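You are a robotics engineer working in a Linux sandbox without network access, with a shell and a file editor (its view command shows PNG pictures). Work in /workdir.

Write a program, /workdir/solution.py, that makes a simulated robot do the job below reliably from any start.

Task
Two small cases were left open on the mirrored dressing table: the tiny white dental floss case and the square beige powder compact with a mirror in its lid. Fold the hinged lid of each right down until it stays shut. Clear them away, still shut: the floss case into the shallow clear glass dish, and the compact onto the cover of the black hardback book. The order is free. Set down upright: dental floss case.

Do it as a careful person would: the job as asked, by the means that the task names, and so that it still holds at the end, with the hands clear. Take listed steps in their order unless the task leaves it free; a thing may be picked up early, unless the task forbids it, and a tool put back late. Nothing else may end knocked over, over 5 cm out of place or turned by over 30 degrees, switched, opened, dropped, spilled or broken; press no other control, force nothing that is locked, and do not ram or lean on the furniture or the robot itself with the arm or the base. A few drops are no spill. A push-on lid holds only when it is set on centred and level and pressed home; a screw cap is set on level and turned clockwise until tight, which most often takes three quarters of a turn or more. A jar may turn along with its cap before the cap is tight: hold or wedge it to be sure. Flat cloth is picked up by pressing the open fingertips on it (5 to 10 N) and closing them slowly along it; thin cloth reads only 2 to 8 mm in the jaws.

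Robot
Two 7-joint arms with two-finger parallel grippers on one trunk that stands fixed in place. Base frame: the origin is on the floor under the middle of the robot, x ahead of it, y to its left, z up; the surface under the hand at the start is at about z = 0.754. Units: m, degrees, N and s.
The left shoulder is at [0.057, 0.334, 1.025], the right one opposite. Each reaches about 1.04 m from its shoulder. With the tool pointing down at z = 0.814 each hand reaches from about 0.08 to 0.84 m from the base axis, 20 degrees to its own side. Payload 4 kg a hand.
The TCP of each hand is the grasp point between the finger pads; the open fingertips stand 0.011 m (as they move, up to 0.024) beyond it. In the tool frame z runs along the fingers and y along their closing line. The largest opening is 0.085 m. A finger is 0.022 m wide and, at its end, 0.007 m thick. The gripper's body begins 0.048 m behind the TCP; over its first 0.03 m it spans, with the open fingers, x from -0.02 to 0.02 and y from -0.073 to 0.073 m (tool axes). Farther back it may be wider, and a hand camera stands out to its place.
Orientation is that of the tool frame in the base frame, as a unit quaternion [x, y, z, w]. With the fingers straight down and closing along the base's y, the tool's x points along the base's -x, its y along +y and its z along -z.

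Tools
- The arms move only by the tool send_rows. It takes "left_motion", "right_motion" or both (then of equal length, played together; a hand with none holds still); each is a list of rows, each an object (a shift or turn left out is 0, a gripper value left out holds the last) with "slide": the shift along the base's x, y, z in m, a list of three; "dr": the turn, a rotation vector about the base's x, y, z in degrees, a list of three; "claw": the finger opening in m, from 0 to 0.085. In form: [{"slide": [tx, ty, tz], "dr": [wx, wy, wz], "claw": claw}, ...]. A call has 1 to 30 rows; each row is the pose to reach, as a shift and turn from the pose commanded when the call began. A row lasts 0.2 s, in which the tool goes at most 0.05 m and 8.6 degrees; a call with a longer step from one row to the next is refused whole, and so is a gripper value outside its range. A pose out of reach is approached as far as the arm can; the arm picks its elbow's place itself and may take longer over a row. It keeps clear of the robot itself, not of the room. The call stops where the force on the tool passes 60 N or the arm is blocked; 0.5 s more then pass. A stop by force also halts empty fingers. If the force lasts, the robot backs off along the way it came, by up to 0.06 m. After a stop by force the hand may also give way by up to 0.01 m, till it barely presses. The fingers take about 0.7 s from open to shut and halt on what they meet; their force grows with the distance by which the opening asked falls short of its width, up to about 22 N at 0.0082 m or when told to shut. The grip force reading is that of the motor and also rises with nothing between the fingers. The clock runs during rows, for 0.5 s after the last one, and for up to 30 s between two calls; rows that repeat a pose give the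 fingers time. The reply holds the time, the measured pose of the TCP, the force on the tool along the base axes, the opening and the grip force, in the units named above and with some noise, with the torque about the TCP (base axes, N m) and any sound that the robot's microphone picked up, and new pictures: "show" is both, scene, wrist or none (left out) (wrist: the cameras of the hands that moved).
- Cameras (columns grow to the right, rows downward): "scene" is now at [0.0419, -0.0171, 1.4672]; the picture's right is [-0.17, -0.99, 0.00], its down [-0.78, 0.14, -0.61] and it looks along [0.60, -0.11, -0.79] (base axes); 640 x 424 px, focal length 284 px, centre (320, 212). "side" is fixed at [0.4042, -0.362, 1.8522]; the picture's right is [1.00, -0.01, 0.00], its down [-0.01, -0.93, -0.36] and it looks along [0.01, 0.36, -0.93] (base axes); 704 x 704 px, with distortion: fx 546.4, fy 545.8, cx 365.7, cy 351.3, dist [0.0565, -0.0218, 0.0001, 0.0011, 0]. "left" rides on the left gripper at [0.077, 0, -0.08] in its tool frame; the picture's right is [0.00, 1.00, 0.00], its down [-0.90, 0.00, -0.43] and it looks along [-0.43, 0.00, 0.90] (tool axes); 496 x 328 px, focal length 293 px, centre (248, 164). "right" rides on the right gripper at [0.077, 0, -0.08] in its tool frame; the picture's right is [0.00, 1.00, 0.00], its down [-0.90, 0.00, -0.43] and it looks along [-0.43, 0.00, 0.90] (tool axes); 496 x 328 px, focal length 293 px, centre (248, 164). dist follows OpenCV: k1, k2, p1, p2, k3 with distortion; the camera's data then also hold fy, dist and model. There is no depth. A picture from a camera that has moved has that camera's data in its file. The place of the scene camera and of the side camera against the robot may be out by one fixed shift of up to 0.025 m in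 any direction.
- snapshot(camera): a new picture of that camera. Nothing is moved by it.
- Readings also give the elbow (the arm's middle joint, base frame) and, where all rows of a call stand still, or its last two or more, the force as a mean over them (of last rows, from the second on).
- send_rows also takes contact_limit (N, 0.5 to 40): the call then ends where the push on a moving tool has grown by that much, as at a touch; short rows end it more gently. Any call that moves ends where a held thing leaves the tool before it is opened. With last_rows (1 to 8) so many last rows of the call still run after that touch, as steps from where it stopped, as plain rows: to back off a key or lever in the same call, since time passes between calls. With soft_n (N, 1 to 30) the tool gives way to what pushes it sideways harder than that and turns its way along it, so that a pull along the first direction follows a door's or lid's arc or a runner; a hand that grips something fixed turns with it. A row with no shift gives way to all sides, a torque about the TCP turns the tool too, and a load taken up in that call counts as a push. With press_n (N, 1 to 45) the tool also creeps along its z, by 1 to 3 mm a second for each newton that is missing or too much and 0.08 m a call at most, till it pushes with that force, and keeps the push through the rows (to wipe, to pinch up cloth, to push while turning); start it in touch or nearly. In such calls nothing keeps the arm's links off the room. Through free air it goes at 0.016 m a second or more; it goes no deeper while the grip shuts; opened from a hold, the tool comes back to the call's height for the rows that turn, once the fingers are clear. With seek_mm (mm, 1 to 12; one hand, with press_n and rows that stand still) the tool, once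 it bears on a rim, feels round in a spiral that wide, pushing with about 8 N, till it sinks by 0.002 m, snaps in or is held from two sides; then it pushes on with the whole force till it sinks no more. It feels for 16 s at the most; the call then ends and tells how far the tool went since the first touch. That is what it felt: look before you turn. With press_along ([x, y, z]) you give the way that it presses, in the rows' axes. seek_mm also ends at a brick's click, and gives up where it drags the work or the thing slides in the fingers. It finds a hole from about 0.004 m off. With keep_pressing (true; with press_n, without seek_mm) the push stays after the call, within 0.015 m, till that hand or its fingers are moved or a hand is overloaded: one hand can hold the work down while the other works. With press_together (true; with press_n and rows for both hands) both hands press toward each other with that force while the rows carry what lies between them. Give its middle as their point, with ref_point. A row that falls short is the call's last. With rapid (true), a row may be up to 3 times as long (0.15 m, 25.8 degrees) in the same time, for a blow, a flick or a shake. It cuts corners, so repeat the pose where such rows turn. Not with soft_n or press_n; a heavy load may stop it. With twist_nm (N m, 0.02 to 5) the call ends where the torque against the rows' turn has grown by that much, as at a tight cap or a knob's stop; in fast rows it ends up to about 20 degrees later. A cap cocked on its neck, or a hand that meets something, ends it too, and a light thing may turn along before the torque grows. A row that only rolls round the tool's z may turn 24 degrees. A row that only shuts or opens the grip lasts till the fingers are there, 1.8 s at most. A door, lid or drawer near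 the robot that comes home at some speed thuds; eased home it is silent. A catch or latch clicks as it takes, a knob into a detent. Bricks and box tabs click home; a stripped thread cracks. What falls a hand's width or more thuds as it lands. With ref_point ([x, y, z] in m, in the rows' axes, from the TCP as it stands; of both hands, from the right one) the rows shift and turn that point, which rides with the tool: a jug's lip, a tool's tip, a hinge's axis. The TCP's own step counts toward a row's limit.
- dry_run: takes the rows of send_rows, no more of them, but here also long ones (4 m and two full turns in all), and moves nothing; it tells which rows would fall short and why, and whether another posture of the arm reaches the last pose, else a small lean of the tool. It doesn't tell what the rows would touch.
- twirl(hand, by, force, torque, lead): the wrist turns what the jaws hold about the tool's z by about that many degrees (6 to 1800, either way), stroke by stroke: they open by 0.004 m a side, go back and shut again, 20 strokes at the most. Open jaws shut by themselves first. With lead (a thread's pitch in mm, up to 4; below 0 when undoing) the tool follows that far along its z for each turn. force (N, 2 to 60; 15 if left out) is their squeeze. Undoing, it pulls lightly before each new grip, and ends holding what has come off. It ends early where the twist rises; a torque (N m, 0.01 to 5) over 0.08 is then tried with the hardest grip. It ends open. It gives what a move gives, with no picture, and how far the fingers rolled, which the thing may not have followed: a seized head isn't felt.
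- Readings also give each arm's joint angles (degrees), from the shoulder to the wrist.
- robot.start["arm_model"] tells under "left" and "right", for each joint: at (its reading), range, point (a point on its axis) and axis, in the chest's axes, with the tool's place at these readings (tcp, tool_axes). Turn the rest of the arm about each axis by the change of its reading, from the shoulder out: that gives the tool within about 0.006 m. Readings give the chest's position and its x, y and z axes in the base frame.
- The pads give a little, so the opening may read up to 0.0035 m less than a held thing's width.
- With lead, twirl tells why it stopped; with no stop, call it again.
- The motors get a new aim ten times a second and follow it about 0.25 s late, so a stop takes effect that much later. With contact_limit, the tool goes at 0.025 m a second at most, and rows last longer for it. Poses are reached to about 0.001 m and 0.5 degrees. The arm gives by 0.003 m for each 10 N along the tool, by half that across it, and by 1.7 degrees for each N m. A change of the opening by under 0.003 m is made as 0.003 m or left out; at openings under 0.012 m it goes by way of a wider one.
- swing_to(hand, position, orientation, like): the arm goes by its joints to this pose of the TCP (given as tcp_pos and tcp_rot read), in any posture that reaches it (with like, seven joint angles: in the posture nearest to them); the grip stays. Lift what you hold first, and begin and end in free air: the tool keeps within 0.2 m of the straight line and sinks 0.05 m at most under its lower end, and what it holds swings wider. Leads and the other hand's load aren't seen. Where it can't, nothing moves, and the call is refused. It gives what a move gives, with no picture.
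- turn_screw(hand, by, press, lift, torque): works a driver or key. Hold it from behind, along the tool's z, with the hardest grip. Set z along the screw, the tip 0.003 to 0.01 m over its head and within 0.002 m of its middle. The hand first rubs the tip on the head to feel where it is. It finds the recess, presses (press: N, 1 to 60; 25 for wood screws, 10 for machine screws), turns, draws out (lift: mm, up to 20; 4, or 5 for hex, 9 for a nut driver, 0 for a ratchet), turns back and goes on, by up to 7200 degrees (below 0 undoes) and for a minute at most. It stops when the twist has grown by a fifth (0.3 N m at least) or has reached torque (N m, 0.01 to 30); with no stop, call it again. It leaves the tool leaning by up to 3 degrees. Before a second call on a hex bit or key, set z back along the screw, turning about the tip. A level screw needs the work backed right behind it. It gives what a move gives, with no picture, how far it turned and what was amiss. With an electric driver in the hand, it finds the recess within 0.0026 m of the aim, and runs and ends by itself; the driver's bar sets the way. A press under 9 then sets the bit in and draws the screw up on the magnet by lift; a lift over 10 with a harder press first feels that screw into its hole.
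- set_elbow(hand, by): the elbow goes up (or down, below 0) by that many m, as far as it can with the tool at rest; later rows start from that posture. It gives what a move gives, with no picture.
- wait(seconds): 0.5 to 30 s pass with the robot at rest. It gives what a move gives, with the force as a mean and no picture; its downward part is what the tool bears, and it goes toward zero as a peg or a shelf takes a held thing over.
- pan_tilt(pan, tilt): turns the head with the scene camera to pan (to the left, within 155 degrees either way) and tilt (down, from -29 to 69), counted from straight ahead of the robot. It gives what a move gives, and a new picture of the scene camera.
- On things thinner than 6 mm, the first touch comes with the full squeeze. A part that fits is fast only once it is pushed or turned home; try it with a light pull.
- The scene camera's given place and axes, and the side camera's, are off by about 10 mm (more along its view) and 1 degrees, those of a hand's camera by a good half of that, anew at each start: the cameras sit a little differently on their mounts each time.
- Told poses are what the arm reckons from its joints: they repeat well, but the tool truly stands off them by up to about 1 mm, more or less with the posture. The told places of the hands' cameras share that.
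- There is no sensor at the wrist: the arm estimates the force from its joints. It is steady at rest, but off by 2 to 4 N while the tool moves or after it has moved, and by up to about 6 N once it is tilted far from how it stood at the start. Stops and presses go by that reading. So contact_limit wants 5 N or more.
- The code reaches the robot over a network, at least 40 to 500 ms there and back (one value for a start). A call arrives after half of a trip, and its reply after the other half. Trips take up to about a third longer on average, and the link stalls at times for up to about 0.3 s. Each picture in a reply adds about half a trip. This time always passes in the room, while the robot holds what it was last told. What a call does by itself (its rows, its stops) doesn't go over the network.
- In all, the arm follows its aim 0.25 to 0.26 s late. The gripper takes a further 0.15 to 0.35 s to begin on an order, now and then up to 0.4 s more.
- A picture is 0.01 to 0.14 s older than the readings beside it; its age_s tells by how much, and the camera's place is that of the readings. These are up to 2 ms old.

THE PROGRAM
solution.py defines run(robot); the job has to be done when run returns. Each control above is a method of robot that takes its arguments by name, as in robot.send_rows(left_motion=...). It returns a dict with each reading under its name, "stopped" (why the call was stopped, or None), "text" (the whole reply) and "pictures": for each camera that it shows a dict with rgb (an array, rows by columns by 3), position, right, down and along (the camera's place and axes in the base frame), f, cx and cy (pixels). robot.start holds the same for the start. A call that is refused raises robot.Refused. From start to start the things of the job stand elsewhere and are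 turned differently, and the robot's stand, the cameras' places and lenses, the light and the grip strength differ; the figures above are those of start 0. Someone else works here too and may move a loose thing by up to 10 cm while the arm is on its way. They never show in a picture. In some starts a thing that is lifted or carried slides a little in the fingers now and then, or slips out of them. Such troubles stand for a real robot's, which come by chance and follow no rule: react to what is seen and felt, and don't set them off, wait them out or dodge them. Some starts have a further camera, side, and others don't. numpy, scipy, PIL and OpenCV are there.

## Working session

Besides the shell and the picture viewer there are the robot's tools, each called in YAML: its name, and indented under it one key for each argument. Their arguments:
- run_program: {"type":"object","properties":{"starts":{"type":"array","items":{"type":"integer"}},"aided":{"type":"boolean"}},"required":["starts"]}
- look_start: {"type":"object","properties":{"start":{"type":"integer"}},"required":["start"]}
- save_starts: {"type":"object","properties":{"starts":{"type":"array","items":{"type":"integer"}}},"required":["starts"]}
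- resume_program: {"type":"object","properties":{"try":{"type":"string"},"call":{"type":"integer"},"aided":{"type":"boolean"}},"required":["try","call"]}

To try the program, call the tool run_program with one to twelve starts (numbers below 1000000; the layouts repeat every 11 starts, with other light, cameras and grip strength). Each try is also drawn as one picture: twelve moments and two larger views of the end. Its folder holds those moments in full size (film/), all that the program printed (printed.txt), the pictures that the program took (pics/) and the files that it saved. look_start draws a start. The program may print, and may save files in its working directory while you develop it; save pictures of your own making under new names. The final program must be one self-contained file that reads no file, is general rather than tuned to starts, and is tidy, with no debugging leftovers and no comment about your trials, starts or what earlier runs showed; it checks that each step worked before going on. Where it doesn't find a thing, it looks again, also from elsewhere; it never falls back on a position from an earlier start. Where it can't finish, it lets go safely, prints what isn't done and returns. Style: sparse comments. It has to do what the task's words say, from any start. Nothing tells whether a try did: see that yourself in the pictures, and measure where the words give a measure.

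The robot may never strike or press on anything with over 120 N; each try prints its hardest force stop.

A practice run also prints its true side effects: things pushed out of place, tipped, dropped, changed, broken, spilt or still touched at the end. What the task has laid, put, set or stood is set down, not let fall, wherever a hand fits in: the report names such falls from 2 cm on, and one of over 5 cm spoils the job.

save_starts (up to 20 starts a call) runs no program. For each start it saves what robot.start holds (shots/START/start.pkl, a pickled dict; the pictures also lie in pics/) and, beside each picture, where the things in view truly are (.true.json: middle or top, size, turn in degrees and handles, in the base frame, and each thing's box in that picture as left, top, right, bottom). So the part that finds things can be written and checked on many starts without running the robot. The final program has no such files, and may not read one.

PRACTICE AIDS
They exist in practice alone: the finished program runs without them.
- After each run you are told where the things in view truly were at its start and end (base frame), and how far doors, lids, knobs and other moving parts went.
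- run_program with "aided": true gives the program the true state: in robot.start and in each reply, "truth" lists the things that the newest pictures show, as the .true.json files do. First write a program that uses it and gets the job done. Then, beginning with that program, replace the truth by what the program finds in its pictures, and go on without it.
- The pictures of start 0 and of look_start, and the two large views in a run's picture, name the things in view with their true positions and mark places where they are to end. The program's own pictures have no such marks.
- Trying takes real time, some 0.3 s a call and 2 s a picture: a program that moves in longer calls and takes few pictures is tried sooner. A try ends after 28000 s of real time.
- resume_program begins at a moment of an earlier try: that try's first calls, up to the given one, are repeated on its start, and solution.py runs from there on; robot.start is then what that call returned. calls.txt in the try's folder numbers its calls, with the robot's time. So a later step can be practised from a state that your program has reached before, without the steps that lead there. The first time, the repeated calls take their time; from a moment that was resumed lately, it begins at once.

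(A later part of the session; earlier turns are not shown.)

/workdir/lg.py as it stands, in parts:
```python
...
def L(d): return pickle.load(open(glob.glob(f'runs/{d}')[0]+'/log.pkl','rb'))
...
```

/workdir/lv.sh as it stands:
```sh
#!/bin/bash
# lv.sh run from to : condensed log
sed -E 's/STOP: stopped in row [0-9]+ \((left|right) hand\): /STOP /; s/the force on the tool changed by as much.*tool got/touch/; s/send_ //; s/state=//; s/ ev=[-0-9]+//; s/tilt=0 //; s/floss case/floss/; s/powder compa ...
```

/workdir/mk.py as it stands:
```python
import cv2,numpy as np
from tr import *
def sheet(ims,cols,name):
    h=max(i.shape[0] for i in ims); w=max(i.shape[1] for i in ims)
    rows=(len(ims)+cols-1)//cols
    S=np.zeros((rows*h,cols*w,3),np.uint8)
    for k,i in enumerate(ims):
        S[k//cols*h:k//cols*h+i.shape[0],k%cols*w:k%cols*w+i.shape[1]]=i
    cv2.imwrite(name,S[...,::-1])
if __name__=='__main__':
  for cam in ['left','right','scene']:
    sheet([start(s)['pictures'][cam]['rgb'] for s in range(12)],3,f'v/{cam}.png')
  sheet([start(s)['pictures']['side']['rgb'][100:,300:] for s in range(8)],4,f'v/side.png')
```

```bash
cd /workdir && ./lv.sh 014_start102 0 215
```

```text
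   2.7   #1 swing l 0 at [0.4201, 0.3201, 1.0797] F [0.0, 1.6, -0.4] w 0.0851 j [92, 9, 81, 139]
   3.8   #2 r 1 at [0.3729, -0.0518, 1.0806] F [0.0, -0.4, -0.8] w 0.0851 j [83, 3, 82, 136]
   7.6   #3 swing r 0 at [0.4198, -0.2197, 1.0796] F [-0.8, 1.6, -0.5] w 0.0851 j [89, 16, 83, 117]
   9.5   #4 r 5 at [0.462, -0.1002, 1.0137] F [-1.7, 0.2, 0.5] w 0.0851 j [82, 31, 80, 124]
  11.8   #5 r 7 at [0.521, -0.1845, 1.0256] F [-0.9, 0.4, -0.3] w 0.0851 j [70, 19, 88, 107]
  14.6   #6 r 9 at [0.5469, -0.103, 1.0144] F [0.1, 0.4, 0.2] w 0.0851 j [66, 19, 82, 46]
  17.2   #7 r 8 at [0.5499, -0.3713, 1.036] F [-1.5, 1.5, 0.0] w 0.0851 j [74, 17, 82, 81]
  19.5   #8 r 7 at [0.5363, -0.4258, 1.046] F [-0.7, 0.9, 1.0] w 0.0851 j [61, 19, 97, 131]
  21.7   #9 r 6 at [0.5052, -0.4357, 1.0428] F [0.4, 0.6, 0.7] w 0.0851 j [74, 28, 91, 163]
  21.7 FIND floss [0, 1, 2, 3, 4, 5] 100 [0.5659, -0.0614, 0.7559] h=-64.2 sc=0.41 | true [0.566, -0.061, 0.767] h=-65 z=[0.754, 0.781] lid=100.7
  21.7 FIND glass dish [0, 1, 2, 3, 4, 5] 0 [0.6629, -0.3481, 0.8017] h=0.0 sc=0.21 | true [0.663, -0.348, 0.816] h=-5 z=[0.8, 0.831] lid=None
  35.0   #10 r 6 at [0.6447, -0.3457, 0.9788] F [0.0, 0.1, 0.4] w 0.0851 j [48, 35, 96, 156]
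  38.3   #11 r 7 at [0.6746, -0.3636, 0.978] F [-1.3, 0.3, -0.6] w 0.0851 j [10, 0, 118, 133]
  40.7   #12 r 7 at [0.6649, -0.3303, 0.9793] F [-0.7, -0.5, 0.9] w 0.0851 j [54, 0, 82, 86]
  40.7 FIND glass dish [6, 7, 8] 0 [0.6621, -0.349, 0.7985] h=0.0 sc=0.25 | true [0.663, -0.348, 0.816] h=-5 z=[0.8, 0.831] lid=None
  46.3   #13 r 9 at [0.5669, -0.0498, 0.9303] F [-0.9, -0.2, -0.2] w 0.0851 j [71, 1, 66, 56]
  48.7   #14 r 7 at [0.5803, -0.0787, 0.9304] F [-1.1, 1.1, 0.1] w 0.0851 j [58, 1, 81, 106]
  51.1   #15 r 7 at [0.5545, -0.0605, 0.9307] F [0.4, 0.2, -0.4] w 0.0851 j [63, 18, 79, 132]
  51.1 FIND floss [9, 10, 11] 100 [0.5655, -0.062, 0.7536] h=-64.8 sc=0.55 | true [0.566, -0.061, 0.767] h=-65 z=[0.754, 0.781] lid=100.7
  51.1 >> fold_floss
  56.2   #16 r 13 at [0.5558, -0.0412, 0.8263] F [0.6, 0.8, 0.1] w 0.0483 j [69, 30, 70, 58]
  56.2 CHECK floss 12 True 100 [0.5657, -0.0623, 0.7536] h=-64.8 sc=0.65 shift [0.2, -0.3, 0.0, -0.0] | true [0.566, -0.061, 0.767] h=-65 z=[0.754, 0.781] lid=100.7
  58.4   #17 r 6 at [0.5559, -0.041, 0.8016] F [1.1, 1.1, 0.4] w 0.0483 j [70, 31, 67, 56]
  59.5   #18 r 1 at [0.5559, -0.0411, 0.8013] F [1.1, 0.1, 0.9] w 0.0483 j [70, 31, 67, 56]
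  59.5 CHECK floss 13 True 100 [0.5665, -0.0629, 0.7536] h=-64.5 sc=0.48 shift [0.9, -0.8, 0.0, 0.3] | true [0.566, -0.061, 0.767] h=-65 z=[0.754, 0.781] lid=100.7
  61.2   #19 r 2 at [0.5559, -0.0411, 0.8013] F [0.8, -0.1, 0.8] w 0.0339 j [70, 31, 67, 56]
  68.1   #20 r 30 at [0.5677, -0.0664, 0.8039] F [-2.5, 1.3, -0.6] w 0.0339 j [74, 4, 56, 95]
  69.7   #21 r 2 at [0.5677, -0.0665, 0.8039] F [-2.6, 1.3, -0.7] w 0.0483 j [74, 4, 56, 95]
  71.4   #22 r 4 at [0.5677, -0.0668, 0.9308] F [-1.7, 0.3, -0.8] w 0.0483 j [67, 2, 71, 91]
  73.4   #23 r 6 at [0.5666, -0.0512, 0.9301] F [-0.2, -0.4, 0.3] w 0.0851 j [71, 9, 66, 51]
  75.8   #24 r 7 at [0.5799, -0.0789, 0.9302] F [-1.3, 0.3, 0.1] w 0.0851 j [58, 9, 81, 102]
  78.2   #25 r 7 at [0.5543, -0.0608, 0.9302] F [-0.7, 0.3, 0.0] w 0.0851 j [63, 25, 81, 128]
  78.2 FIND floss [14, 15, 16] 50 [0.5651, -0.063, 0.7539] h=-65.2 sc=0.51 | true [0.566, -0.063, 0.767] h=-65 z=[0.754, 0.781] lid=52.2
  78.2 >> fold_floss
  83.3   #26 r 13 at [0.5573, -0.0459, 0.8287] F [1.0, 0.3, 0.9] w 0.0483 j [69, 38, 73, 53]
  83.3 CHECK floss 17 True 50 [0.5655, -0.0642, 0.7539] h=-65.6 sc=0.54 shift [0.4, -1.1, 0.0, -0.4] | true [0.566, -0.063, 0.767] h=-65 z=[0.754, 0.781] lid=52.2
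  85.5   #27 r 6 at [0.5572, -0.0461, 0.8043] F [0.9, 0.3, 1.9] w 0.0483 j [70, 38, 70, 51]
  86.5   #28 r 1 at [0.557, -0.0461, 0.8042] F [0.6, 0.5, 1.7] w 0.0483 j [70, 38, 70, 51]
  86.5 CHECK floss 18 True 50 [0.5651, -0.0645, 0.7539] h=-68.6 sc=0.48 shift [0.0, -1.5, 0.0, -3.4] | true [0.566, -0.063, 0.767] h=-65 z=[0.754, 0.781] lid=52.2
  88.5   #29 r 2 at [0.5571, -0.046, 0.8043] F [-0.3, 1.7, 0.8] w 0.0339 j [70, 38, 70, 51]
  95.4   #30 r 30 at [0.5705, -0.074, 0.8018] F [-2.2, -0.9, 2.2] w 0.0339 j [74, 11, 57, 91] HEARD: thud
  97.0   #31 r 2 at [0.5705, -0.0741, 0.801] F [-2.7, -0.4, 0.9] w 0.0483 j [74, 11, 57, 91]
  98.7   #32 r 4 at [0.5702, -0.0735, 0.9311] F [-0.7, 0.5, -1.0] w 0.0483 j [67, 7, 72, 88]
 100.8   #33 r 6 at [0.5665, -0.0516, 0.9309] F [-1.8, -1.1, -0.1] w 0.0851 j [71, 15, 67, 47]
 103.1   #34 r 7 at [0.5792, -0.0805, 0.9299] F [-0.4, -0.8, 1.0] w 0.0851 j [58, 14, 82, 98]
 105.5   #35 r 7 at [0.5532, -0.0617, 0.9303] F [-0.5, 0.2, 0.5] w 0.0851 j [63, 30, 82, 125]
 105.5 FIND floss [19, 20, 21] 0 [0.5655, -0.0649, 0.7539] h=-65.2 sc=0.62 | true [0.566, -0.064, 0.767] h=-65 z=[0.754, 0.781] lid=-0.0
 105.5 >> pick_up
 105.5 >> press_down
 112.7   #36 r 23 at [0.5653, -0.0654, 0.8271] F [0.3, 1.1, 0.3] w 0.0 j [76, 8, 57, -8]
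 112.7 CHECK floss 22 True 0 [0.565, -0.0639, 0.7539] h=-65.2 sc=0.59 shift [-0.5, 1.0, 0.0, 0.0] | true [0.566, -0.064, 0.767] h=-65 z=[0.754, 0.781] lid=-0.0
 116.3   #37 r 16 at [0.566, -0.0652, 0.812] F [-1.5, -0.2, 1.6] w 0.0 j [76, 8, 55, -8] STOP touch
 118.2   #38 r 8 at [0.5661, -0.0649, 0.8119] F [-1.6, 0.2, 1.2] w 0.0 j [76, 8, 55, -8] STOP touch
 119.2   #39 r 1 at [0.5651, -0.0655, 0.8359] F [-1.0, 0.1, -0.3] w 0.0 j [76, 7, 58, -8]
 121.1   #40 r 5 at [0.5656, -0.0654, 0.8352] F [-0.9, 0.3, 0.1] w 0.0301 j [76, 7, 58, -8]
 123.9   #41 r 10 at [0.5654, -0.0653, 0.7855] F [0.4, 0.9, 1.0] w 0.0301 j [78, 8, 52, -8]
 124.9   #42 r 1 at [0.5654, -0.0654, 0.7852] F [0.3, 0.9, 0.7] w 0.0301 j [78, 8, 52, -8]
 124.9 CHECK floss 23 True 0 [0.5658, -0.0632, 0.7538] h=-66.7 sc=0.49 shift [0.3, 1.7, 0.0, -1.5] | true [0.566, -0.063, 0.767] h=-65 z=[0.754, 0.781] lid=-0.0
 127.0   #43 r 2 at [0.5651, -0.0656, 0.7853] F [-1.1, 0.8, 0.3] w 0.0147 j [78, 8, 51, -9]
 127.0 >> carry
 134.3   #44 r 30 at [0.6623, -0.3499, 0.8754] F [-1.1, 1.3, 0.2] w 0.0147 j [63, 34, 73, 132]
 134.3 CHECK glass dish 24 False 0 [0.6582, -0.344, 0.7985] h=0.0 sc=0.04 shift [-3.9, 5.0, 0.0, 0.0] | true [0.7, -0.387, 0.816] h=5 z=[0.8, 0.831] lid=None
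 136.5   #45 r 6 at [0.6439, -0.3465, 0.9752] F [-1.4, 0.7, -0.3] w 0.0147 j [49, 32, 95, 157]
 139.7   #46 r 7 at [0.6741, -0.3643, 0.9745] F [-1.3, 1.7, -0.9] w 0.0147 j [10, 4, 117, 132]
 142.3   #47 r 7 at [0.6635, -0.3313, 0.9745] F [-1.1, 0.9, 1.5] w 0.0147 j [55, 2, 81, 84]
 142.3 FIND glass dish [25, 26, 27] 0 [0.7745, -0.2323, 0.7678] h=0.0 sc=0.18 | true [0.7, -0.387, 0.816] h=5 z=[0.8, 0.831] lid=None
 145.5   #48 r 7 at [0.7417, -0.1812, 0.9322] F [-1.0, 0.7, 0.7] w 0.0147 j [27, 19, 89, 103]
 147.6   #49 r 5 at [0.7042, -0.1919, 0.9292] F [-0.5, 1.2, 0.5] w 0.0147 j [64, 25, 62, 120]
 149.6   #50 r 5 at [0.727, -0.2247, 0.9379] F [-2.1, -0.4, -0.4] w 0.0147 j [42, 20, 81, 153]
 149.6 FIND glass dish [28, 29, 30] 0 [0.7011, -0.3892, 0.801] h=0.0 sc=0.20 | true [0.7, -0.387, 0.816] h=5 z=[0.8, 0.831] lid=None
 152.9   #51 r 9 at [0.462, -0.1009, 1.0142] F [-1.8, 0.4, -0.6] w 0.0147 j [83, 14, 75, 138]
 155.3   #52 r 7 at [0.5207, -0.184, 1.0246] F [-0.4, 0.1, -0.1] w 0.0147 j [70, 2, 86, 121]
 158.1   #53 r 9 at [0.5464, -0.103, 1.0131] F [-0.7, 0.1, -0.4] w 0.0147 j [68, 4, 80, 57]
 160.6   #54 r 8 at [0.5499, -0.3722, 1.0354] F [-0.3, 1.5, -1.2] w 0.0147 j [75, 2, 79, 93]
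 163.0   #55 r 7 at [0.5353, -0.4261, 1.0447] F [-0.8, 0.9, 0.8] w 0.0147 j [63, 2, 94, 144]
 165.3   #56 r 6 at [0.5049, -0.4361, 1.0416] F [0.1, 0.1, -1.7] w 0.0147 j [74, 14, 88, 175]
 165.3 FIND glass dish [31, 32, 33, 34, 35, 36] 0 [0.7017, -0.3877, 0.7979] h=0.0 sc=0.18 | true [0.7, -0.387, 0.816] h=5 z=[0.8, 0.831] lid=None
 172.5   #57 r 6 at [0.6547, -0.3795, 0.9675] F [-1.5, 0.5, -0.1] w 0.0147 j [64, 20, 73, 162]
 174.5   #58 r 5 at [0.6315, -0.3477, 0.9539] F [0.0, 0.8, -0.4] w 0.0147 j [86, 26, 51, 129]
 176.4   #59 r 5 at [0.669, -0.3364, 0.9629] F [-0.9, 0.6, -0.9] w 0.0147 j [62, 18, 73, 110]
 176.4 FIND glass dish [37, 38, 39] 0 [0.7042, -0.3884, 0.7963] h=0.0 sc=0.15 | true [0.7, -0.387, 0.816] h=5 z=[0.8, 0.831] lid=None
 176.4 >> carry
 181.4   #60 r 15 at [0.7037, -0.3893, 0.887] F [-1.2, 2.5, 0.2] w 0.0147 j [49, 19, 78, 146]
 181.4 CHECK glass dish 40 True 0 [0.7002, -0.3857, 0.7963] h=0.0 sc=0.18 shift [-4.0, 2.7, 0.0, 0.0] | true [0.697, -0.385, 0.816] h=4 z=[0.8, 0.831] lid=None
 181.4 >> set_down
 184.3   #61 r 25 at [0.7042, -0.3895, 0.8658] F [-1.4, -0.4, 2.6] w 0.0147 j [50, 19, 75, 146] STOP touch
 185.8   #62 r 18 at [0.7044, -0.3893, 0.8657] F [-1.3, 0.7, 1.8] w 0.0147 j [50, 19, 75, 146] STOP touch
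 187.4   #63 r 2 at [0.7043, -0.3895, 0.8655] F [-1.2, 0.7, 1.4] w 0.0304 j [50, 19, 75, 146]
 188.7   #64 r 2 at [0.7042, -0.3885, 0.9301] F [-0.7, -0.7, -0.8] w 0.0304 j [44, 18, 84, 147]
 190.3   #65 r 4 at [0.6664, -0.3822, 0.9887] F [-0.7, 0.9, 0.5] w 0.0847 j [58, 21, 78, 163]
 192.3   #66 r 5 at [0.6457, -0.3553, 0.9765] F [-0.1, -0.1, -0.2] w 0.0847 j [81, 26, 56, 132]
 194.3   #67 r 5 at [0.678, -0.3467, 0.9839] F [-1.9, 0.7, 1.5] w 0.0847 j [57, 19, 77, 112]
 194.3 FIND floss [41, 42, 43] None | true [0.692, -0.393, 0.818] h=60 z=[0.805, 0.832] lid=18.3
 198.9   #68 r 10 at [0.4615, -0.0999, 1.0135] F [-1.3, -0.5, 0.9] w 0.0847 j [84, 16, 75, 136]
 201.4   #69 r 7 at [0.5206, -0.1834, 1.0238] F [-0.6, 0.4, 0.6] w 0.0847 j [70, 4, 86, 118]
 204.2   #70 r 9 at [0.546, -0.1019, 1.0133] F [-1.7, -0.1, 1.7] w 0.0847 j [67, 7, 80, 55]
 207.0   #71 r 8 at [0.5493, -0.3709, 1.0353] F [-0.5, 0.1, -0.8] w 0.0847 j [75, 4, 79, 92]
 209.4   #72 r 7 at [0.5348, -0.4257, 1.045] F [-1.0, 0.5, -0.6] w 0.0847 j [63, 4, 94, 143]
 211.6   #73 r 6 at [0.5046, -0.4352, 1.0413] F [0.2, 1.1, -0.2] w 0.0847 j [74, 14, 87, 175]
 211.6 FIND floss [44, 45, 46, 47, 48, 49] None | true [0.692, -0.393, 0.818] h=60 z=[0.805, 0.832] lid=18.3
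```

```bash
cd /workdir && ./lv.sh 014_start102 215 500 | cut -c1-190; grep -n "False\|!!" runs/014_start10[0145]/log.txt | cut -c1-220
```

```text
 219.1   #74 r 12 at [0.5018, -0.0194, 1.0132] F [-0.4, 0.6, 0.3] w 0.0847 j [66, 20, 82, 131]
 221.4   #75 r 7 at [0.5604, -0.1038, 1.0246] F [-1.7, -0.2, -1.2] w 0.0847 j [54, 7, 92, 111]
 224.2   #76 r 9 at [0.5865, -0.0224, 1.0134] F [-1.3, 0.3, -0.2] w 0.0847 j [46, 8, 90, 51]
 226.8   #77 r 8 at [0.5888, -0.2909, 1.0362] F [-0.7, 0.9, -0.6] w 0.0847 j [65, 7, 83, 81]
 229.2   #78 r 7 at [0.5746, -0.3452, 1.0451] F [-0.4, 1.4, 0.3] w 0.0847 j [56, 6, 96, 132]
 231.3   #79 r 6 at [0.5448, -0.3547, 1.0418] F [-0.2, 0.7, -0.5] w 0.0847 j [68, 15, 89, 165]
 231.3 FIND floss [50, 51, 52, 53, 54, 55] 0 [0.6906, -0.3963, 0.8058] h=55.4 sc=0.29 | true [0.692, -0.393, 0.818] h=60 z=[0.805, 0.832] lid=18.3
 237.8   #80 r 5 at [0.6529, -0.3892, 0.9578] F [-0.4, 1.4, -1.1] w 0.0847 j [66, 21, 72, 163]
 239.7   #81 r 5 at [0.6324, -0.3625, 0.9472] F [-1.0, -0.3, -0.6] w 0.0847 j [87, 26, 50, 130]
 241.7   #82 r 5 at [0.6642, -0.3542, 0.9544] F [-1.2, -0.1, 0.3] w 0.0847 j [65, 19, 71, 111]
 241.7 FIND floss [56, 57, 58] None | true [0.692, -0.393, 0.818] h=60 z=[0.805, 0.832] lid=18.3
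 246.5   #83 r 9 at [0.4217, -0.1797, 1.0134] F [-0.3, 0.4, -0.2] w 0.0847 j [96, 11, 70, 146]
 248.9   #84 r 7 at [0.4804, -0.2636, 1.024] F [-1.3, 2.0, -0.4] w 0.0847 j [82, 1, 82, 130]
 251.7   #85 r 9 at [0.5066, -0.1826, 1.0132] F [-1.0, -0.5, -0.4] w 0.0847 j [82, 6, 74, 62]
 254.4   #86 r 8 at [0.5097, -0.4509, 1.035] F [-0.7, 1.1, 0.1] w 0.0847 j [80, 3, 77, 102]
 256.8   #87 r 7 at [0.495, -0.505, 1.045] F [-0.5, -0.5, -0.7] w 0.0847 j [65, 4, 94, 153]
 259.2   #88 r 6 at [0.4651, -0.5149, 1.0414] F [0.2, 0.3, 0.3] w 0.0847 j [77, 26, 90, 175]
 259.2 FIND floss [59, 60, 61, 62, 63, 64] None | true [0.692, -0.393, 0.818] h=60 z=[0.805, 0.832] lid=18.3
 264.5   #89 r 1 at [0.465, -0.5151, 1.0795] F [-0.5, 0.3, -0.3] w 0.0847 j [71, 26, 96, 176]
 268.5   #90 swing r 0 at [0.4201, -0.2193, 1.0804] F [-0.6, 1.1, -0.2] w 0.0847 j [89, 16, 83, 116]
 270.4   #91 l 5 at [0.4626, 0.3436, 1.0537] F [-1.2, 0.7, 0.7] w 0.0851 j [88, 17, 80, 161]
 272.8   #92 l 7 at [0.5559, 0.3257, 1.0636] F [-1.2, 0.8, 0.7] w 0.0851 j [60, 14, 96, 124]
 275.4   #93 l 8 at [0.567, 0.2718, 1.0545] F [0.6, 0.2, 0.4] w 0.0851 j [67, 13, 85, 69]
 277.8   #94 l 7 at [0.6746, 0.3021, 1.0821] F [-0.4, 1.0, 0.3] w 0.0851 j [41, 29, 95, 115]
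 280.1   #95 l 7 at [0.6396, 0.362, 1.0821] F [-0.1, -0.4, 0.0] w 0.0851 j [59, 27, 84, 157]
 280.1 FIND compact [65, 66, 67, 68, 69] 100 [0.5093, 0.4483, 0.7977] h=130.9 sc=0.51 | true [0.508, 0.448, 0.805] h=131 z=[0.8, 0.811] lid=100.0
 280.1 FIND black book [65, 66, 67, 68, 69] 0 [0.7873, 0.4395, 0.8856] h=-0.2 sc=0.52 | true [0.787, 0.439, 0.878] h=-180 z=[0.872, 0.885] lid=None
 293.5   #96 l 4 at [0.7092, 0.4222, 1.0969] F [-0.4, 1.0, 0.7] w 0.0851 j [8, 33, 111, 175]
 295.6   #97 l 4 at [0.6871, 0.3817, 1.0781] F [-0.7, 0.2, -0.3] w 0.0851 j [57, 32, 78, 137]
 297.8   #98 l 5 at [0.732, 0.3655, 1.0902] F [-0.4, 1.5, -0.3] w 0.0851 j [3, 34, 112, 128]
 297.8 FIND black book [70, 71, 72] 0 [0.7874, 0.44, 0.8874] h=-0.3 sc=0.54 | true [0.787, 0.439, 0.878] h=-180 z=[0.872, 0.885] lid=None
 297.8 FIND bottle [65, 66, 67, 68, 69] 0 [0.6368, 0.3802, 0.9476] h=0.0 sc=0.56 | true [0.636, 0.38, 0.932] h=-150 z=[0.917, 0.947] lid=None
 302.9   #99 l 8 at [0.5113, 0.4196, 1.0023] F [-0.5, 0.4, -0.1] w 0.0851 j [85, 4, 72, 93]
 305.3   #100 l 7 at [0.52, 0.4619, 1.004] F [-0.8, 0.6, 0.6] w 0.0851 j [62, 8, 96, 138]
 307.7   #101 l 7 at [0.4807, 0.4448, 1.003] F [-0.3, 0.9, 0.8] w 0.0851 j [84, 20, 80, 169]
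 307.7 FIND compact [73, 74, 75] 100 [0.5094, 0.4479, 0.7997] h=130.5 sc=0.54 | true [0.508, 0.448, 0.805] h=131 z=[0.8, 0.811] lid=100.0
 307.7 >> fold_compact
 317.6   #102 l 9 at [0.5518, 0.3981, 0.9137] F [-0.2, 0.2, -0.2] w 0.0 j [87, 21, 63, 130]
 317.6 CHECK compact 76 True 100 [0.5094, 0.4474, 0.7997] h=129.5 sc=0.50 shift [-0.0, -0.4, 0.0, -1.0] | true [0.508, 0.448, 0.805] h=131 z=[0.8, 0.811] lid=100.0
 319.8   #103 l 6 at [0.5519, 0.3974, 0.8889] F [-0.6, 0.8, 1.3] w 0.0 j [89, 22, 59, 129]
 320.8   #104 l 1 at [0.5519, 0.3975, 0.8892] F [-0.6, 0.9, 1.3] w 0.0 j [89, 22, 59, 129]
 320.8 CHECK compact 77 True 100 [0.5088, 0.447, 0.7997] h=130.7 sc=0.53 shift [-0.6, -0.8, 0.0, 0.2] | true [0.508, 0.448, 0.805] h=131 z=[0.8, 0.811] lid=100.0
 326.6   #105 l 24 at [0.4998, 0.4598, 0.8522] F [-1.4, 0.3, 1.1] w 0.0 j [99, 24, 50, 135]
 330.9   #106 l 19 at [0.5001, 0.4592, 0.841] F [-0.9, 0.3, 0.6] w 0.0 j [100, 25, 48, 134] STOP touch HEARD: thud
 332.9   #107 l 7 at [0.4998, 0.4593, 0.841] F [-1.0, 0.6, 0.7] w 0.0 j [100, 25, 48, 134] STOP touch
 334.5   #108 l 4 at [0.4994, 0.4588, 0.9952] F [-0.9, 0.4, -0.3] w 0.0 j [87, 17, 72, 141]
 336.6   #109 l 6 at [0.481, 0.4439, 1.0044] F [0.6, 1.0, 0.1] w 0.0851 j [83, 20, 81, 168]
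 339.0   #110 l 7 at [0.5205, 0.4611, 1.0058] F [-1.2, -0.8, 1.2] w 0.0851 j [62, 8, 97, 138]
 341.3   #111 l 7 at [0.5118, 0.4191, 1.004] F [-0.6, 0.8, 0.0] w 0.0851 j [84, 4, 73, 93]
 341.3 FIND compact [78, 79, 80] 0 [0.5094, 0.448, 0.7991] h=130.4 sc=0.53 | true [0.508, 0.448, 0.805] h=131 z=[0.8, 0.811] lid=-0.0
 341.3 >> pick_up
 341.3 >> press_down
 350.0   #112 l 12 at [0.5087, 0.4475, 0.8543] F [0.7, 0.9, -0.6] w 0.0 j [98, 23, 51, 134]
 350.0 CHECK compact 81 True 0 [0.5101, 0.4489, 0.7991] h=131.2 sc=0.57 shift [0.7, 0.9, 0.0, 0.8] | true [0.508, 0.448, 0.805] h=131 z=[0.8, 0.811] lid=-0.0
 353.2   #113 l 16 at [0.5094, 0.4479, 0.8409] F [-1.0, 0.9, 1.0] w 0.0 j [99, 24, 49, 133] STOP touch
 354.9   #114 l 9 at [0.5094, 0.4478, 0.8409] F [-1.3, 1.1, 0.9] w 0.0 j [99, 24, 49, 133] STOP touch
 356.0   #115 l 1 at [0.5091, 0.4486, 0.8655] F [-1.8, 1.2, -0.7] w 0.0 j [97, 22, 52, 134]
 358.0   #116 l 6 at [0.5059, 0.4453, 0.8533] F [0.3, 0.1, 0.0] w 0.0851 j [113, 35, 31, 118]
 360.2   #117 l 7 at [0.5061, 0.4452, 0.8213] F [0.2, 0.0, 0.3] w 0.0851 j [115, 39, 26, 114]
 361.3   #118 l 1 at [0.5063, 0.4452, 0.8218] F [0.3, 0.1, 0.3] w 0.0851 j [115, 39, 26, 114]
 361.3 CHECK compact 82 True 0 [0.5084, 0.4467, 0.8006] h=131.7 sc=0.56 shift [-1.0, -1.3, 0.0, 1.3] | true [0.508, 0.448, 0.805] h=131 z=[0.8, 0.811] lid=-0.0
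 363.8   #119 l 2 at [0.5063, 0.4451, 0.8218] F [0.1, -0.1, 0.1] w 0.0724 j [115, 39, 26, 114]
 363.8 >> carry
 375.9   #120 l 29 at [0.7752, 0.4537, 0.9467] F [-1.2, -0.2, -1.1] w 0.0721 j [44, 31, 71, 162]
 375.9 CHECK black book 83 True 0 [0.7841, 0.4393, 0.8874] h=0.5 sc=0.54 shift [-3.3, -0.7, 0.0, 0.8] | true [0.787, 0.439, 0.878] h=-180 z=[0.872, 0.885] lid=None
 375.9 >> set_down
 379.5   #121 l 20 at [0.7753, 0.4542, 0.9149] F [0.5, 0.0, 1.7] w 0.0721 j [48, 32, 67, 160] STOP touch
 381.1   #122 l 9 at [0.7753, 0.4539, 0.9138] F [0.6, 0.1, 0.1] w 0.0721 j [48, 32, 67, 160] STOP touch
 382.8   #123 l 2 at [0.7753, 0.4541, 0.9143] F [0.4, -0.1, 0.6] w 0.0851 j [48, 32, 67, 160]
 384.2   #124 l 3 at [0.7747, 0.4532, 0.9954] F [0.5, 0.7, 0.0] w 0.0851 j [36, 30, 79, 164]
 386.9   #125 l 4 at [0.7124, 0.4424, 1.0807] F [0.2, 1.2, 0.1] w 0.0851 j [9, 50, 111, 175]
 389.1   #126 l 5 at [0.6869, 0.4027, 1.0619] F [0.6, 0.3, -1.2] w 0.0851 j [59, 48, 82, 131]
 391.6   #127 l 5 at [0.7325, 0.3868, 1.0733] F [0.7, 1.3, 0.2] w 0.0851 j [3, 51, 111, 126]
 391.6 FIND compact [84, 85, 86] 0 [0.7775, 0.4532, 0.892] h=105.3 sc=0.43 | true [0.779, 0.454, 0.892] h=106 z=[0.887, 0.898] lid=9.8
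 391.6 CHECK black book 87 True 0 [0.7865, 0.4382, 0.8874] h=0.1 sc=0.53 shift [-0.9, -1.8, 0.0, 0.4] | true [0.787, 0.439, 0.878] h=-180 z=[0.872, 0.885] lid=None
 399.6   #128 l 1 at [0.7316, 0.3878, 1.079] F [0.1, 0.8, -0.5] w 0.0851 j [1, 59, 112, 126]
 402.3   #129 l 7 at [0.4688, 0.3871, 1.0805] F [-1.0, -0.3, 0.8] w 0.0851 j [89, 34, 83, 98]
 405.5   #130 swing l 0 at [0.4199, 0.3202, 1.0802] F [-0.4, 1.9, -0.3] w 0.0851 j [92, 9, 81, 139]
runs/014_start105/log.txt:58: 116.7 CHECK floss case 23 False state=0 [0.528, -0.1035, 0.7536] h=-96.2 sc=0.39 ev=7 shift [2.1, 1.0, 0.0, -2.0] | true [0.527, -0.103, 0.767] h=-94 tilt=0 z=[0.754, 0.781] lid=-0.0
runs/014_start105/log.txt:59: 116.7 !! pick_up it is no longer where it was
```

```bash
cd /workdir && python - <<'EOF'
from lg import *
E=L('014_start102')
for i in (23,24,25,27,30,36,39,40,41):
    T=E[i]['truth']; print(i,E[i]['t'],E[i]['pos'],T['dental floss case']['centre'],T['dental floss case']['tilt'],T['floss case lid']['now'],T['crystal dish']['centre'],T['crystal dish']['tilt'])
for i in (82,83,84):
    T=E[i]['truth']; print(i,E[i]['t'],E[i]['pos'],T['powder compact']['centre'],T['powder compact']['tilt'],T['powder compact lid']['now'])
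print(E[41]['truth'].keys()); print(E[41]['truth'].get('small picture frame'))
EOF
python lg.py 014_start102 23,24,25,27,37,39,40,41,42,43,82,83; ls runs/014_start102 runs/014_start102/film; sed -n 58,66p runs/014_start102/calls.txt | cut -c1-300
```

```text
23 124.9 [ 0.5654 -0.0654  0.7852] [0.566, -0.063, 0.767] 0 -0.0 [0.663, -0.348, 0.816] 0
24 134.3 [ 0.6623 -0.3499  0.8754] [0.653, -0.348, 0.832] 19 19.1 [0.7, -0.387, 0.816] 0
25 136.5 [ 0.6439 -0.3465  0.9752] [0.63, -0.348, 0.932] 23 22.9 [0.7, -0.387, 0.816] 0
27 142.3 [ 0.6635 -0.3313  0.9745] [0.66, -0.317, 0.931] 33 33.0 [0.7, -0.387, 0.816] 0
30 149.6 [ 0.727  -0.2247  0.9379] [0.722, -0.23, 0.891] 37 37.1 [0.7, -0.387, 0.816] 0
36 165.3 [ 0.5049 -0.4361  1.0416] [0.492, -0.441, 0.996] 37 37.2 [0.7, -0.387, 0.816] 0
39 176.4 [ 0.669  -0.3364  0.9629] [0.664, -0.34, 0.916] 39 36.9 [0.7, -0.387, 0.816] 0
40 181.4 [ 0.7037 -0.3893  0.887 ] [0.694, -0.389, 0.841] 27 25.4 [0.697, -0.385, 0.816] 0
41 190.3 [ 0.6664 -0.3822  0.9887] [0.692, -0.393, 0.818] 0 18.3 [0.697, -0.385, 0.816] 0
82 361.3 [0.5063 0.4452 0.8218] [0.508, 0.448, 0.805] 0 -0.0
83 375.9 [0.7752 0.4537 0.9467] [0.78, 0.451, 0.917] 16 24.7
84 386.9 [0.7124 0.4424 1.0807] [0.779, 0.454, 0.892] 0 9.8
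dict_keys(['floss case lid', 'powder compact lid', 'dental floss case', 'crystal dish', 'powder compact', 'black hardback book', 'bottle cap', 'splash mask bottle', 'jar lid', 'small glass jar', 'torn-off sachet strip', 'torn mask sachet', 'used backing paper', 'black jar', 'gold beaded ring', 'small picture frame', 'gold bead bracelet', 'wooden incense holder', 'flower stopper', 'small porcelain jug', 'certificate frame', 'lower mask half', 'dressing table top right drawer', 'perfume bottle', 'dressing table wide drawer', 'dressing table second right drawer'])
{'name': 'small picture frame', 'centre': [0.683, -0.478, 0.856], 'size': [0.078, 0.099, 0.112], 'yaw': -123.0, 'tilt': 0, 'foot_top_z': [0.8, 0.912]}
runs/014_start102:
calls.txt
film
film.png
log.pkl
log.txt
pics
printed.txt
solution.py

runs/014_start102/film:
00_0s.png
01_22s.png
02_56s.png
03_73s.png
04_95s.png
05_127s.png
06_153s.png
07_194s.png
08_231s.png
09_280s.png
10_353s.png
11_406s.png
58 174.5 s send_rows
59 176.4 s send_rows
60 181.4 s send_rows
61 184.3 s send_rows
62 185.8 s send_rows
63 187.4 s send_rows
64 188.7 s send_rows
65 190.3 s send_rows
66 192.3 s send_rows
```

View /workdir/v/a.png

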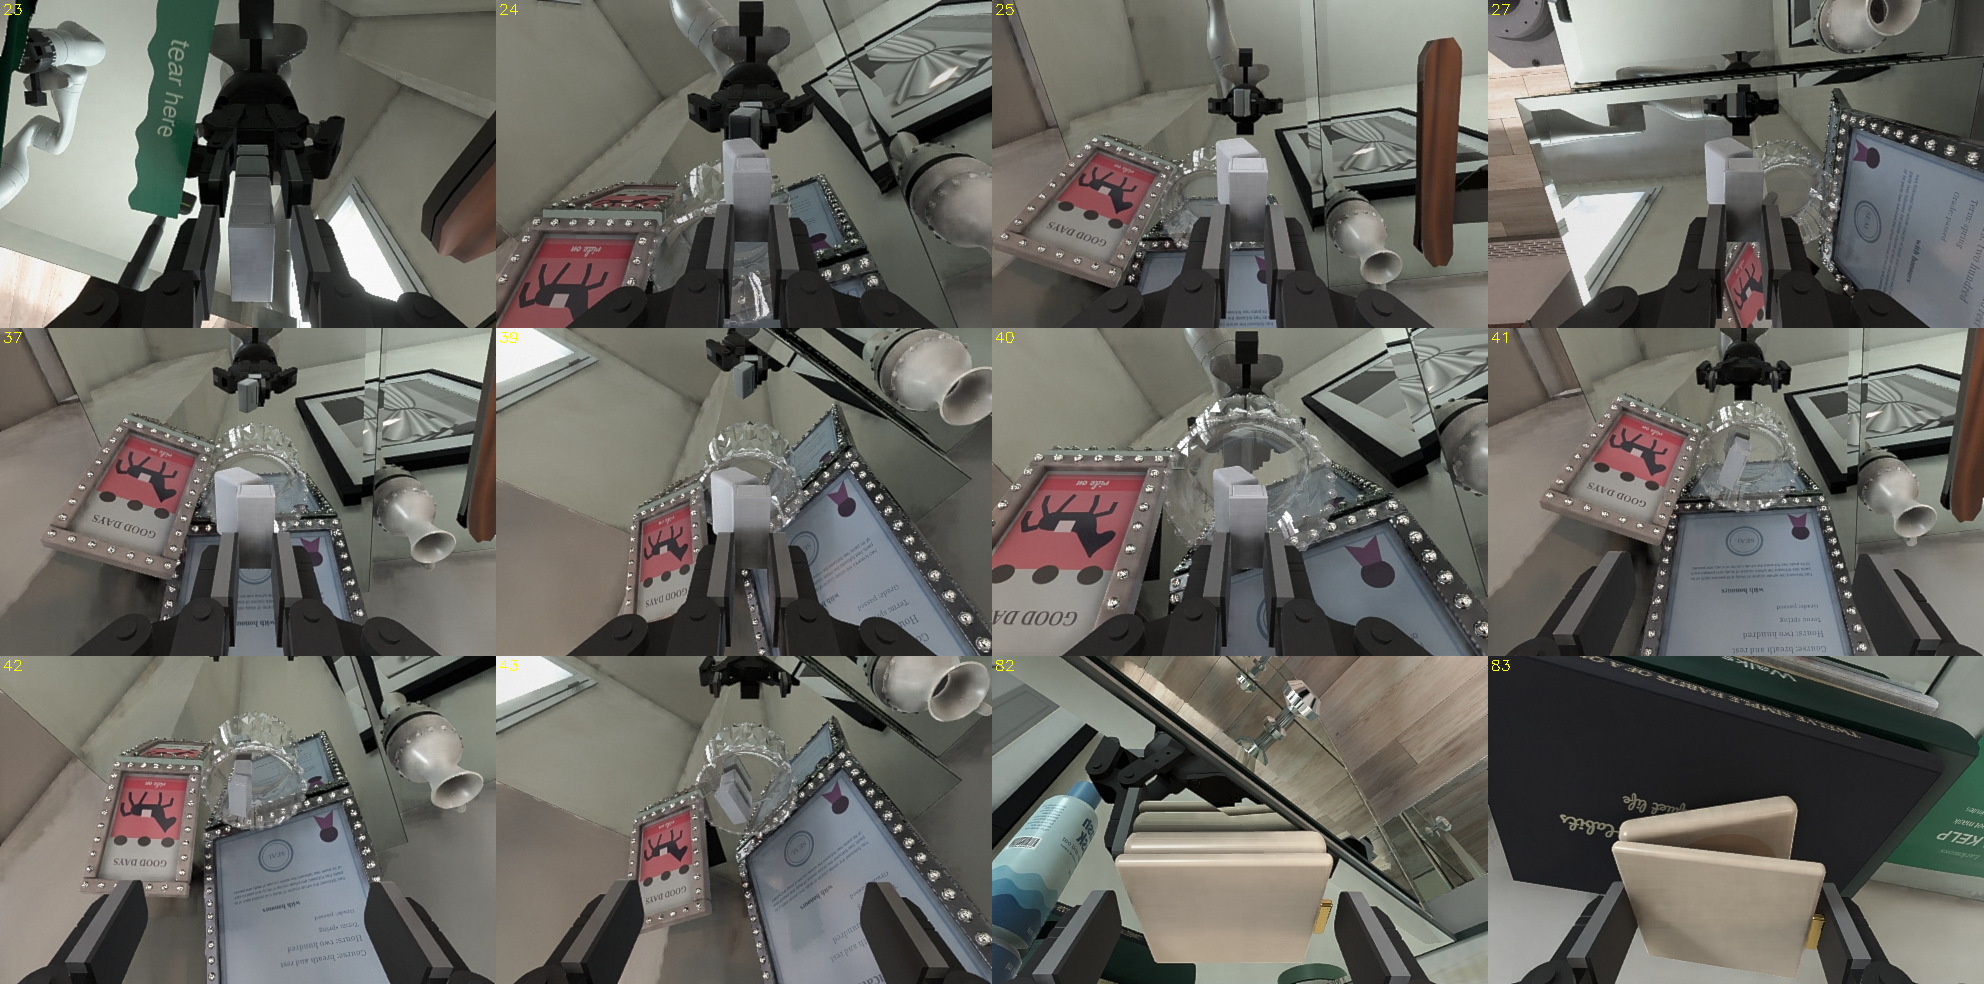

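```bash
cd /workdir && cat > t_slide.py <<'EOF'
import sys
from lg import *
np.set_printoptions(precision=1,suppress=True,linewidth=220)
for d in sys.argv[1:]:
  for dd in sorted(glob.glob('runs/'+d)):
    try: E=L(dd[5:])
    except Exception: continue
    for i,e in enumerate(E):
        if len(e['screens'])==5 and len(E[i-1]['screens'])==4:
            n='dental floss case' if e['hand']=='right' else 'powder compact'
            l='floss case lid' if e['hand']=='right' else 'powder compact lid'
            if n not in e['truth']: continue
            o=[Rot.from_quat(x['rot']).inv().apply(np.array(x['truth'][n]['centre'])-x['pos'])*1e3 for x in (E[i-1],e)]
            print(dd[5:],n[:6],i,'w',e['w'],'before',o[0],'slide',o[1]-o[0],'tilt',e['truth'][n]['tilt'],'lid',e['truth'][l]['now'])
EOF
python t_slide.py '01[0-4]_*'; for s in 1 5; do grep -B3 -A1 slipped runs/012_start$s/log.txt | cut -c1-260; done;  grep -B3 -A1 slipped runs/013_start1/log.txt | cut -c1-260
```

```text
011_start0 dental 22 w 0.0147 before [ 0.4 -0.5 21.5] slide [ 0.1  0.6 -0.8] tilt 0 lid -0.0
011_start9 dental 29 w 0.0148 before [ 1.5  3.9 21.3] slide [-0.5 -4.  -0.8] tilt 0 lid -0.0
011_start9 dental 45 w 0.0148 before [-0.5  0.6 21.4] slide [-1.  -0.3 -0.2] tilt 0 lid -0.0
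011_start9 dental 51 w 0.0148 before [-1.7  0.6 21.3] slide [ 1.1 -0.6 -1. ] tilt 0 lid 0.3
011_start9 dental 57 w 0.0148 before [-1.   0.9 21.4] slide [-0.7 -0.9 -0.2] tilt 0 lid -0.0
012_start0 dental 24 w 0.0147 before [-0.2  0.1 21. ] slide [ 0.4 -0.2 -0.7] tilt 0 lid 0.0
012_start0 powder 46 w 0.0724 before [ 1.  -0.5 16.7] slide [ 0.1 -2.1 -0.3] tilt 0 lid -0.0
012_start2 dental 24 w 0.0147 before [ 0.7  1.3 21.5] slide [-0.3 -1.2 -0.9] tilt 0 lid 0.1
012_start2 powder 54 w 0.0681 before [-1.4 -0.7 16.8] slide [ 0.4  0.3 -0.1] tilt 0 lid 0.2
012_start3 dental 24 w 0.0147 before [-0.7 -0.3 21.9] slide [ 0.3  1.7 -1. ] tilt 1 lid 0.0
012_start4 dental 38 w 0.0148 before [-1.3  0.4 21.8] slide [ 0.5 -0.9 -0.3] tilt 0 lid -0.0
012_start4 powder 60 w 0.0723 before [ 0.4 -1.1 16.6] slide [-0.4 -0.8  0. ] tilt 0 lid -0.0
012_start5 powder 89 w 0.0723 before [-0.3 -0.9 17. ] slide [-0.  -1.  -0.7] tilt 0 lid -0.0
013_start1 dental 24 w 0.0147 before [ 0.2  1.9 18.1] slide [ 0.  -1.7 -2.3] tilt 0 lid 0.0
013_start1 powder 59 w 0.068 before [-0.6  0.7 17.6] slide [-0.4 -0.7  0.2] tilt 0 lid 0.0
014_start100 dental 24 w 0.0147 before [ 1.2 -0.3 18. ] slide [-0.3 -0.4 -0.7] tilt 0 lid -0.0
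014_start100 powder 47 w 0.0681 before [-2.4 -0.7 17.5] slide [ 0.1  1.5 -0.3] tilt 0 lid 0.0
014_start101 dental 24 w 0.0149 before [ 0.7  1.6 18.3] slide [-0.3 -1.7 -0.7] tilt 0 lid 0.0
014_start101 powder 47 w 0.068 before [-1.7 -0.7 16.5] slide [-0.2  1.1  2.6] tilt 6 lid 0.5
014_start102 dental 24 w 0.0147 before [ 1.6 -1.9 18.2] slide [ 7.2 -1.1 25.2] tilt 19 lid 19.1
014_start102 powder 83 w 0.0721 before [ 1.3  1.  17. ] slide [ 2.7 -4.9 12.6] tilt 16 lid 24.7
014_start103 powder 79 w 0.068 before [-0.9  1.9 17.5] slide [-0.4 -2.   0.2] tilt 0 lid -0.0
014_start104 dental 24 w 0.0149 before [ 0.5  0.4 18.4] slide [ 0.  -0.2 -1.2] tilt 0 lid -0.0
014_start104 powder 47 w 0.068 before [-0.7  1.7 16.3] slide [-0.7 -0.9  0.2] tilt 5 lid 0.4
014_start105 dental 29 w 0.0147 before [-1.2  2.4 18.2] slide [ 0.1 -1.7 -0.8] tilt 0 lid -0.0
014_start105 powder 52 w 0.0678 before [ 0.8 -1.2 16.5] slide [-0.   1.4 22.8] tilt 28 lid 27.3
 109.6   #41 send_ r 2 at [0.5336, -0.1675, 0.7881] F [0.6, -1.8, -2.4] w 0.0151 j [95, -15, 43, -5]
 109.6 >> carry
 111.4   #42 send_ r 24 at [0.5313, -0.1893, 0.8894] F [-1.6, -1.1, -2.8] w 0.0 j [91, -9, 56, 6] STOP: stopped in row 7 (right hand): the held thing left the tool; the commanded pose is now the measured one
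 111.4 !! carry it slipped out of the fingers
 112.4   #43 send_ r 2 at [0.5309, -0.19, 0.9308] F [-0.3, -2.8, -2.3] w 0.0 j [88, -8, 62, 5]
 187.8   #71 send_ r 2 at [0.5568, -0.2105, 0.7884] F [-0.2, 0.3, 1.3] w 0.0147 j [92, 16, 45, 140]
 187.8 >> carry
 190.5   #72 send_ r 15 at [0.5429, -0.3045, 0.8893] F [0.4, 1.6, -0.3] w 0.0 j [92, 11, 55, 143] STOP: stopped in row 9 (right hand): the held thing left the tool; the commanded pose is now the measured one
 190.5 !! carry it slipped out of the fingers
 191.9   #73 send_ r 2 at [0.5423, -0.3044, 0.9305] F [-0.4, 0.6, -1.2] w 0.0 j [89, 10, 62, 144]
--
 339.0   #124 send_ l 2 at [0.5289, 0.3208, 0.8214] F [3.5, -0.4, 0.6] w 0.0723 j [105, 37, 42, 75]
 339.0 >> carry
 341.2   #125 send_ l 23 at [0.5285, 0.3205, 0.9625] F [2.2, 0.0, -1.0] w 0.028 j [95, 27, 62, 88] STOP: stopped in row 7 (left hand): the held thing left the tool; the commanded pose is now the measured one HEARD: thud
 341.2 !! carry it slipped out of the fingers
 342.4   #126 send_ l 1 at [0.5285, 0.3203, 0.996] F [0.9, -0.2, -2.5] w 0.0 j [91, 26, 67, 91]
 395.8   #105 send_ l 2 at [0.5451, 0.3707, 0.8214] F [-2.0, 0.4, 0.3] w 0.068 j [111, 55, 32, 140]
 395.8 >> carry
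 401.6   #106 send_ l 27 at [0.5589, 0.388, 0.8812] F [-1.7, 0.4, -0.2] w 0.0 j [105, 46, 42, 150] STOP: stopped in row 5 (left hand): the held thing left the tool; the commanded pose is now the measured one
 401.6 !! carry it slipped out of the fingers
 402.9   #107 send_ l 3 at [0.5584, 0.3875, 0.9946] F [-2.7, 0.9, -0.7] w 0.0 j [94, 34, 58, 160]
```

```bash
cd /workdir && ./lv.sh 014_start105 250 300; cat > exp1.py <<'EOF'
import numpy as np
from scipy.spatial.transform import Rotation as Rot
def run(robot):
    s=robot.start
    side='left' if 0.06<s['left_grip_width']<0.08 else 'right'
    n,l=('powder compact','powder compact lid') if side=='left' else ('dental floss case','floss case lid')
    for i in range(14):
        d=[0,0,0] if i==0 else [0,0,0.012] if i<7 else [0,0.02 if side=='left' else -0.02,0]
        r=robot.send_rows(**{side+'_motion':[{'slide':d}]},show='wrist')
        T={t['name']:t for t in r['truth']}
        o=Rot.from_quat(r[side+'_tcp_rot']).inv().apply(np.array(T[n]['centre'])-r[side+'_tcp_pos'])*1e3
        print(r['time_s'],r[side+'_tcp_pos'],r[side+'_grip_width'],r[side+'_gripper_force'],o.round(1),T[n]['tilt'],T[l]['now'],r['stopped'],r.get('heard'))
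EOF
cp exp1.py solution.py
```

```text
 250.9   #92 l 6 at [0.4881, 0.3439, 0.8528] F [-0.3, -0.8, 0.8] w 0.0848 j [116, 37, 35, 92]
 253.0   #93 l 7 at [0.488, 0.3441, 0.8215] F [0.7, -1.3, -0.4] w 0.0848 j [118, 42, 30, 87]
 253.8   #94 l 1 at [0.4878, 0.3442, 0.8212] F [0.5, -1.2, -0.4] w 0.0848 j [118, 42, 30, 87]
 253.8 CHECK compact 51 True 0 [0.4926, 0.3468, 0.8001] h=-131.2 sc=0.72 shift [1.6, -0.2, 0.0, 0.0] | true [0.491, 0.346, 0.805] h=-131 z=[0.8, 0.811] lid=-0.0
 255.9   #95 l 2 at [0.4879, 0.3441, 0.8215] F [0.5, -1.2, -0.5] w 0.0678 j [118, 42, 30, 87]
 255.9 >> carry
 267.4   #96 l 29 at [0.725, 0.4054, 0.9462] F [0.3, -0.2, -2.0] w 0.0678 j [62, 29, 63, 154]
 267.4 CHECK black book 52 True 0 [0.7345, 0.3906, 0.8859] h=0.1 sc=0.60 shift [-2.3, -1.0, 0.0, 0.5] | true [0.737, 0.389, 0.878] h=-180 z=[0.872, 0.885] lid=None
 267.4 >> set_down
 270.8   #97 l 20 at [0.725, 0.4054, 0.9165] F [0.5, 1.3, 0.5] w 0.0678 j [65, 30, 59, 153] STOP touch HEARD: thud
 272.1   #98 l 10 at [0.7249, 0.4053, 0.9165] F [0.2, 1.2, 0.3] w 0.0678 j [65, 30, 59, 153] STOP touch
 273.8   #99 l 2 at [0.7249, 0.4053, 0.9165] F [0.6, 0.8, -0.4] w 0.0848 j [65, 30, 59, 153]
 275.0   #100 l 2 at [0.7244, 0.406, 0.9948] F [-1.0, 0.7, -0.3] w 0.0848 j [56, 28, 70, 156]
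 276.6   #101 l 4 at [0.6617, 0.3947, 1.0826] F [0.7, 1.4, -0.3] w 0.0848 j [43, 24, 94, 165]
 278.3   #102 l 5 at [0.637, 0.3554, 1.0636] F [1.5, 1.7, -0.6] w 0.0848 j [72, 27, 70, 134]
 280.1   #103 l 5 at [0.6826, 0.3397, 1.0757] F [-1.0, 1.1, 0.3] w 0.0848 j [39, 24, 95, 113]
 280.1 FIND compact [53, 54, 55] 0 [0.7273, 0.4069, 0.8882] h=-165.2 sc=0.71 | true [0.728, 0.406, 0.892] h=-165 z=[0.887, 0.898] lid=-0.0
 280.1 CHECK black book 56 True 0 [0.737, 0.3904, 0.8859] h=-0.1 sc=0.49 shift [0.2, -1.2, 0.0, 0.4] | true [0.737, 0.389, 0.878] h=-180 z=[0.872, 0.885] lid=None
 285.1   #104 l 1 at [0.6828, 0.3389, 1.0797] F [-0.5, 2.0, 0.5] w 0.0848 j [38, 24, 96, 113]
 287.7   #105 l 6 at [0.4708, 0.3396, 1.0794] F [-0.8, 1.9, -0.7] w 0.0848 j [89, 15, 77, 109]
 290.1   #106 swing l 0 at [0.4208, 0.3197, 1.0807] F [0.6, 2.4, -2.3] w 0.0848 j [92, 9, 81, 138]
```

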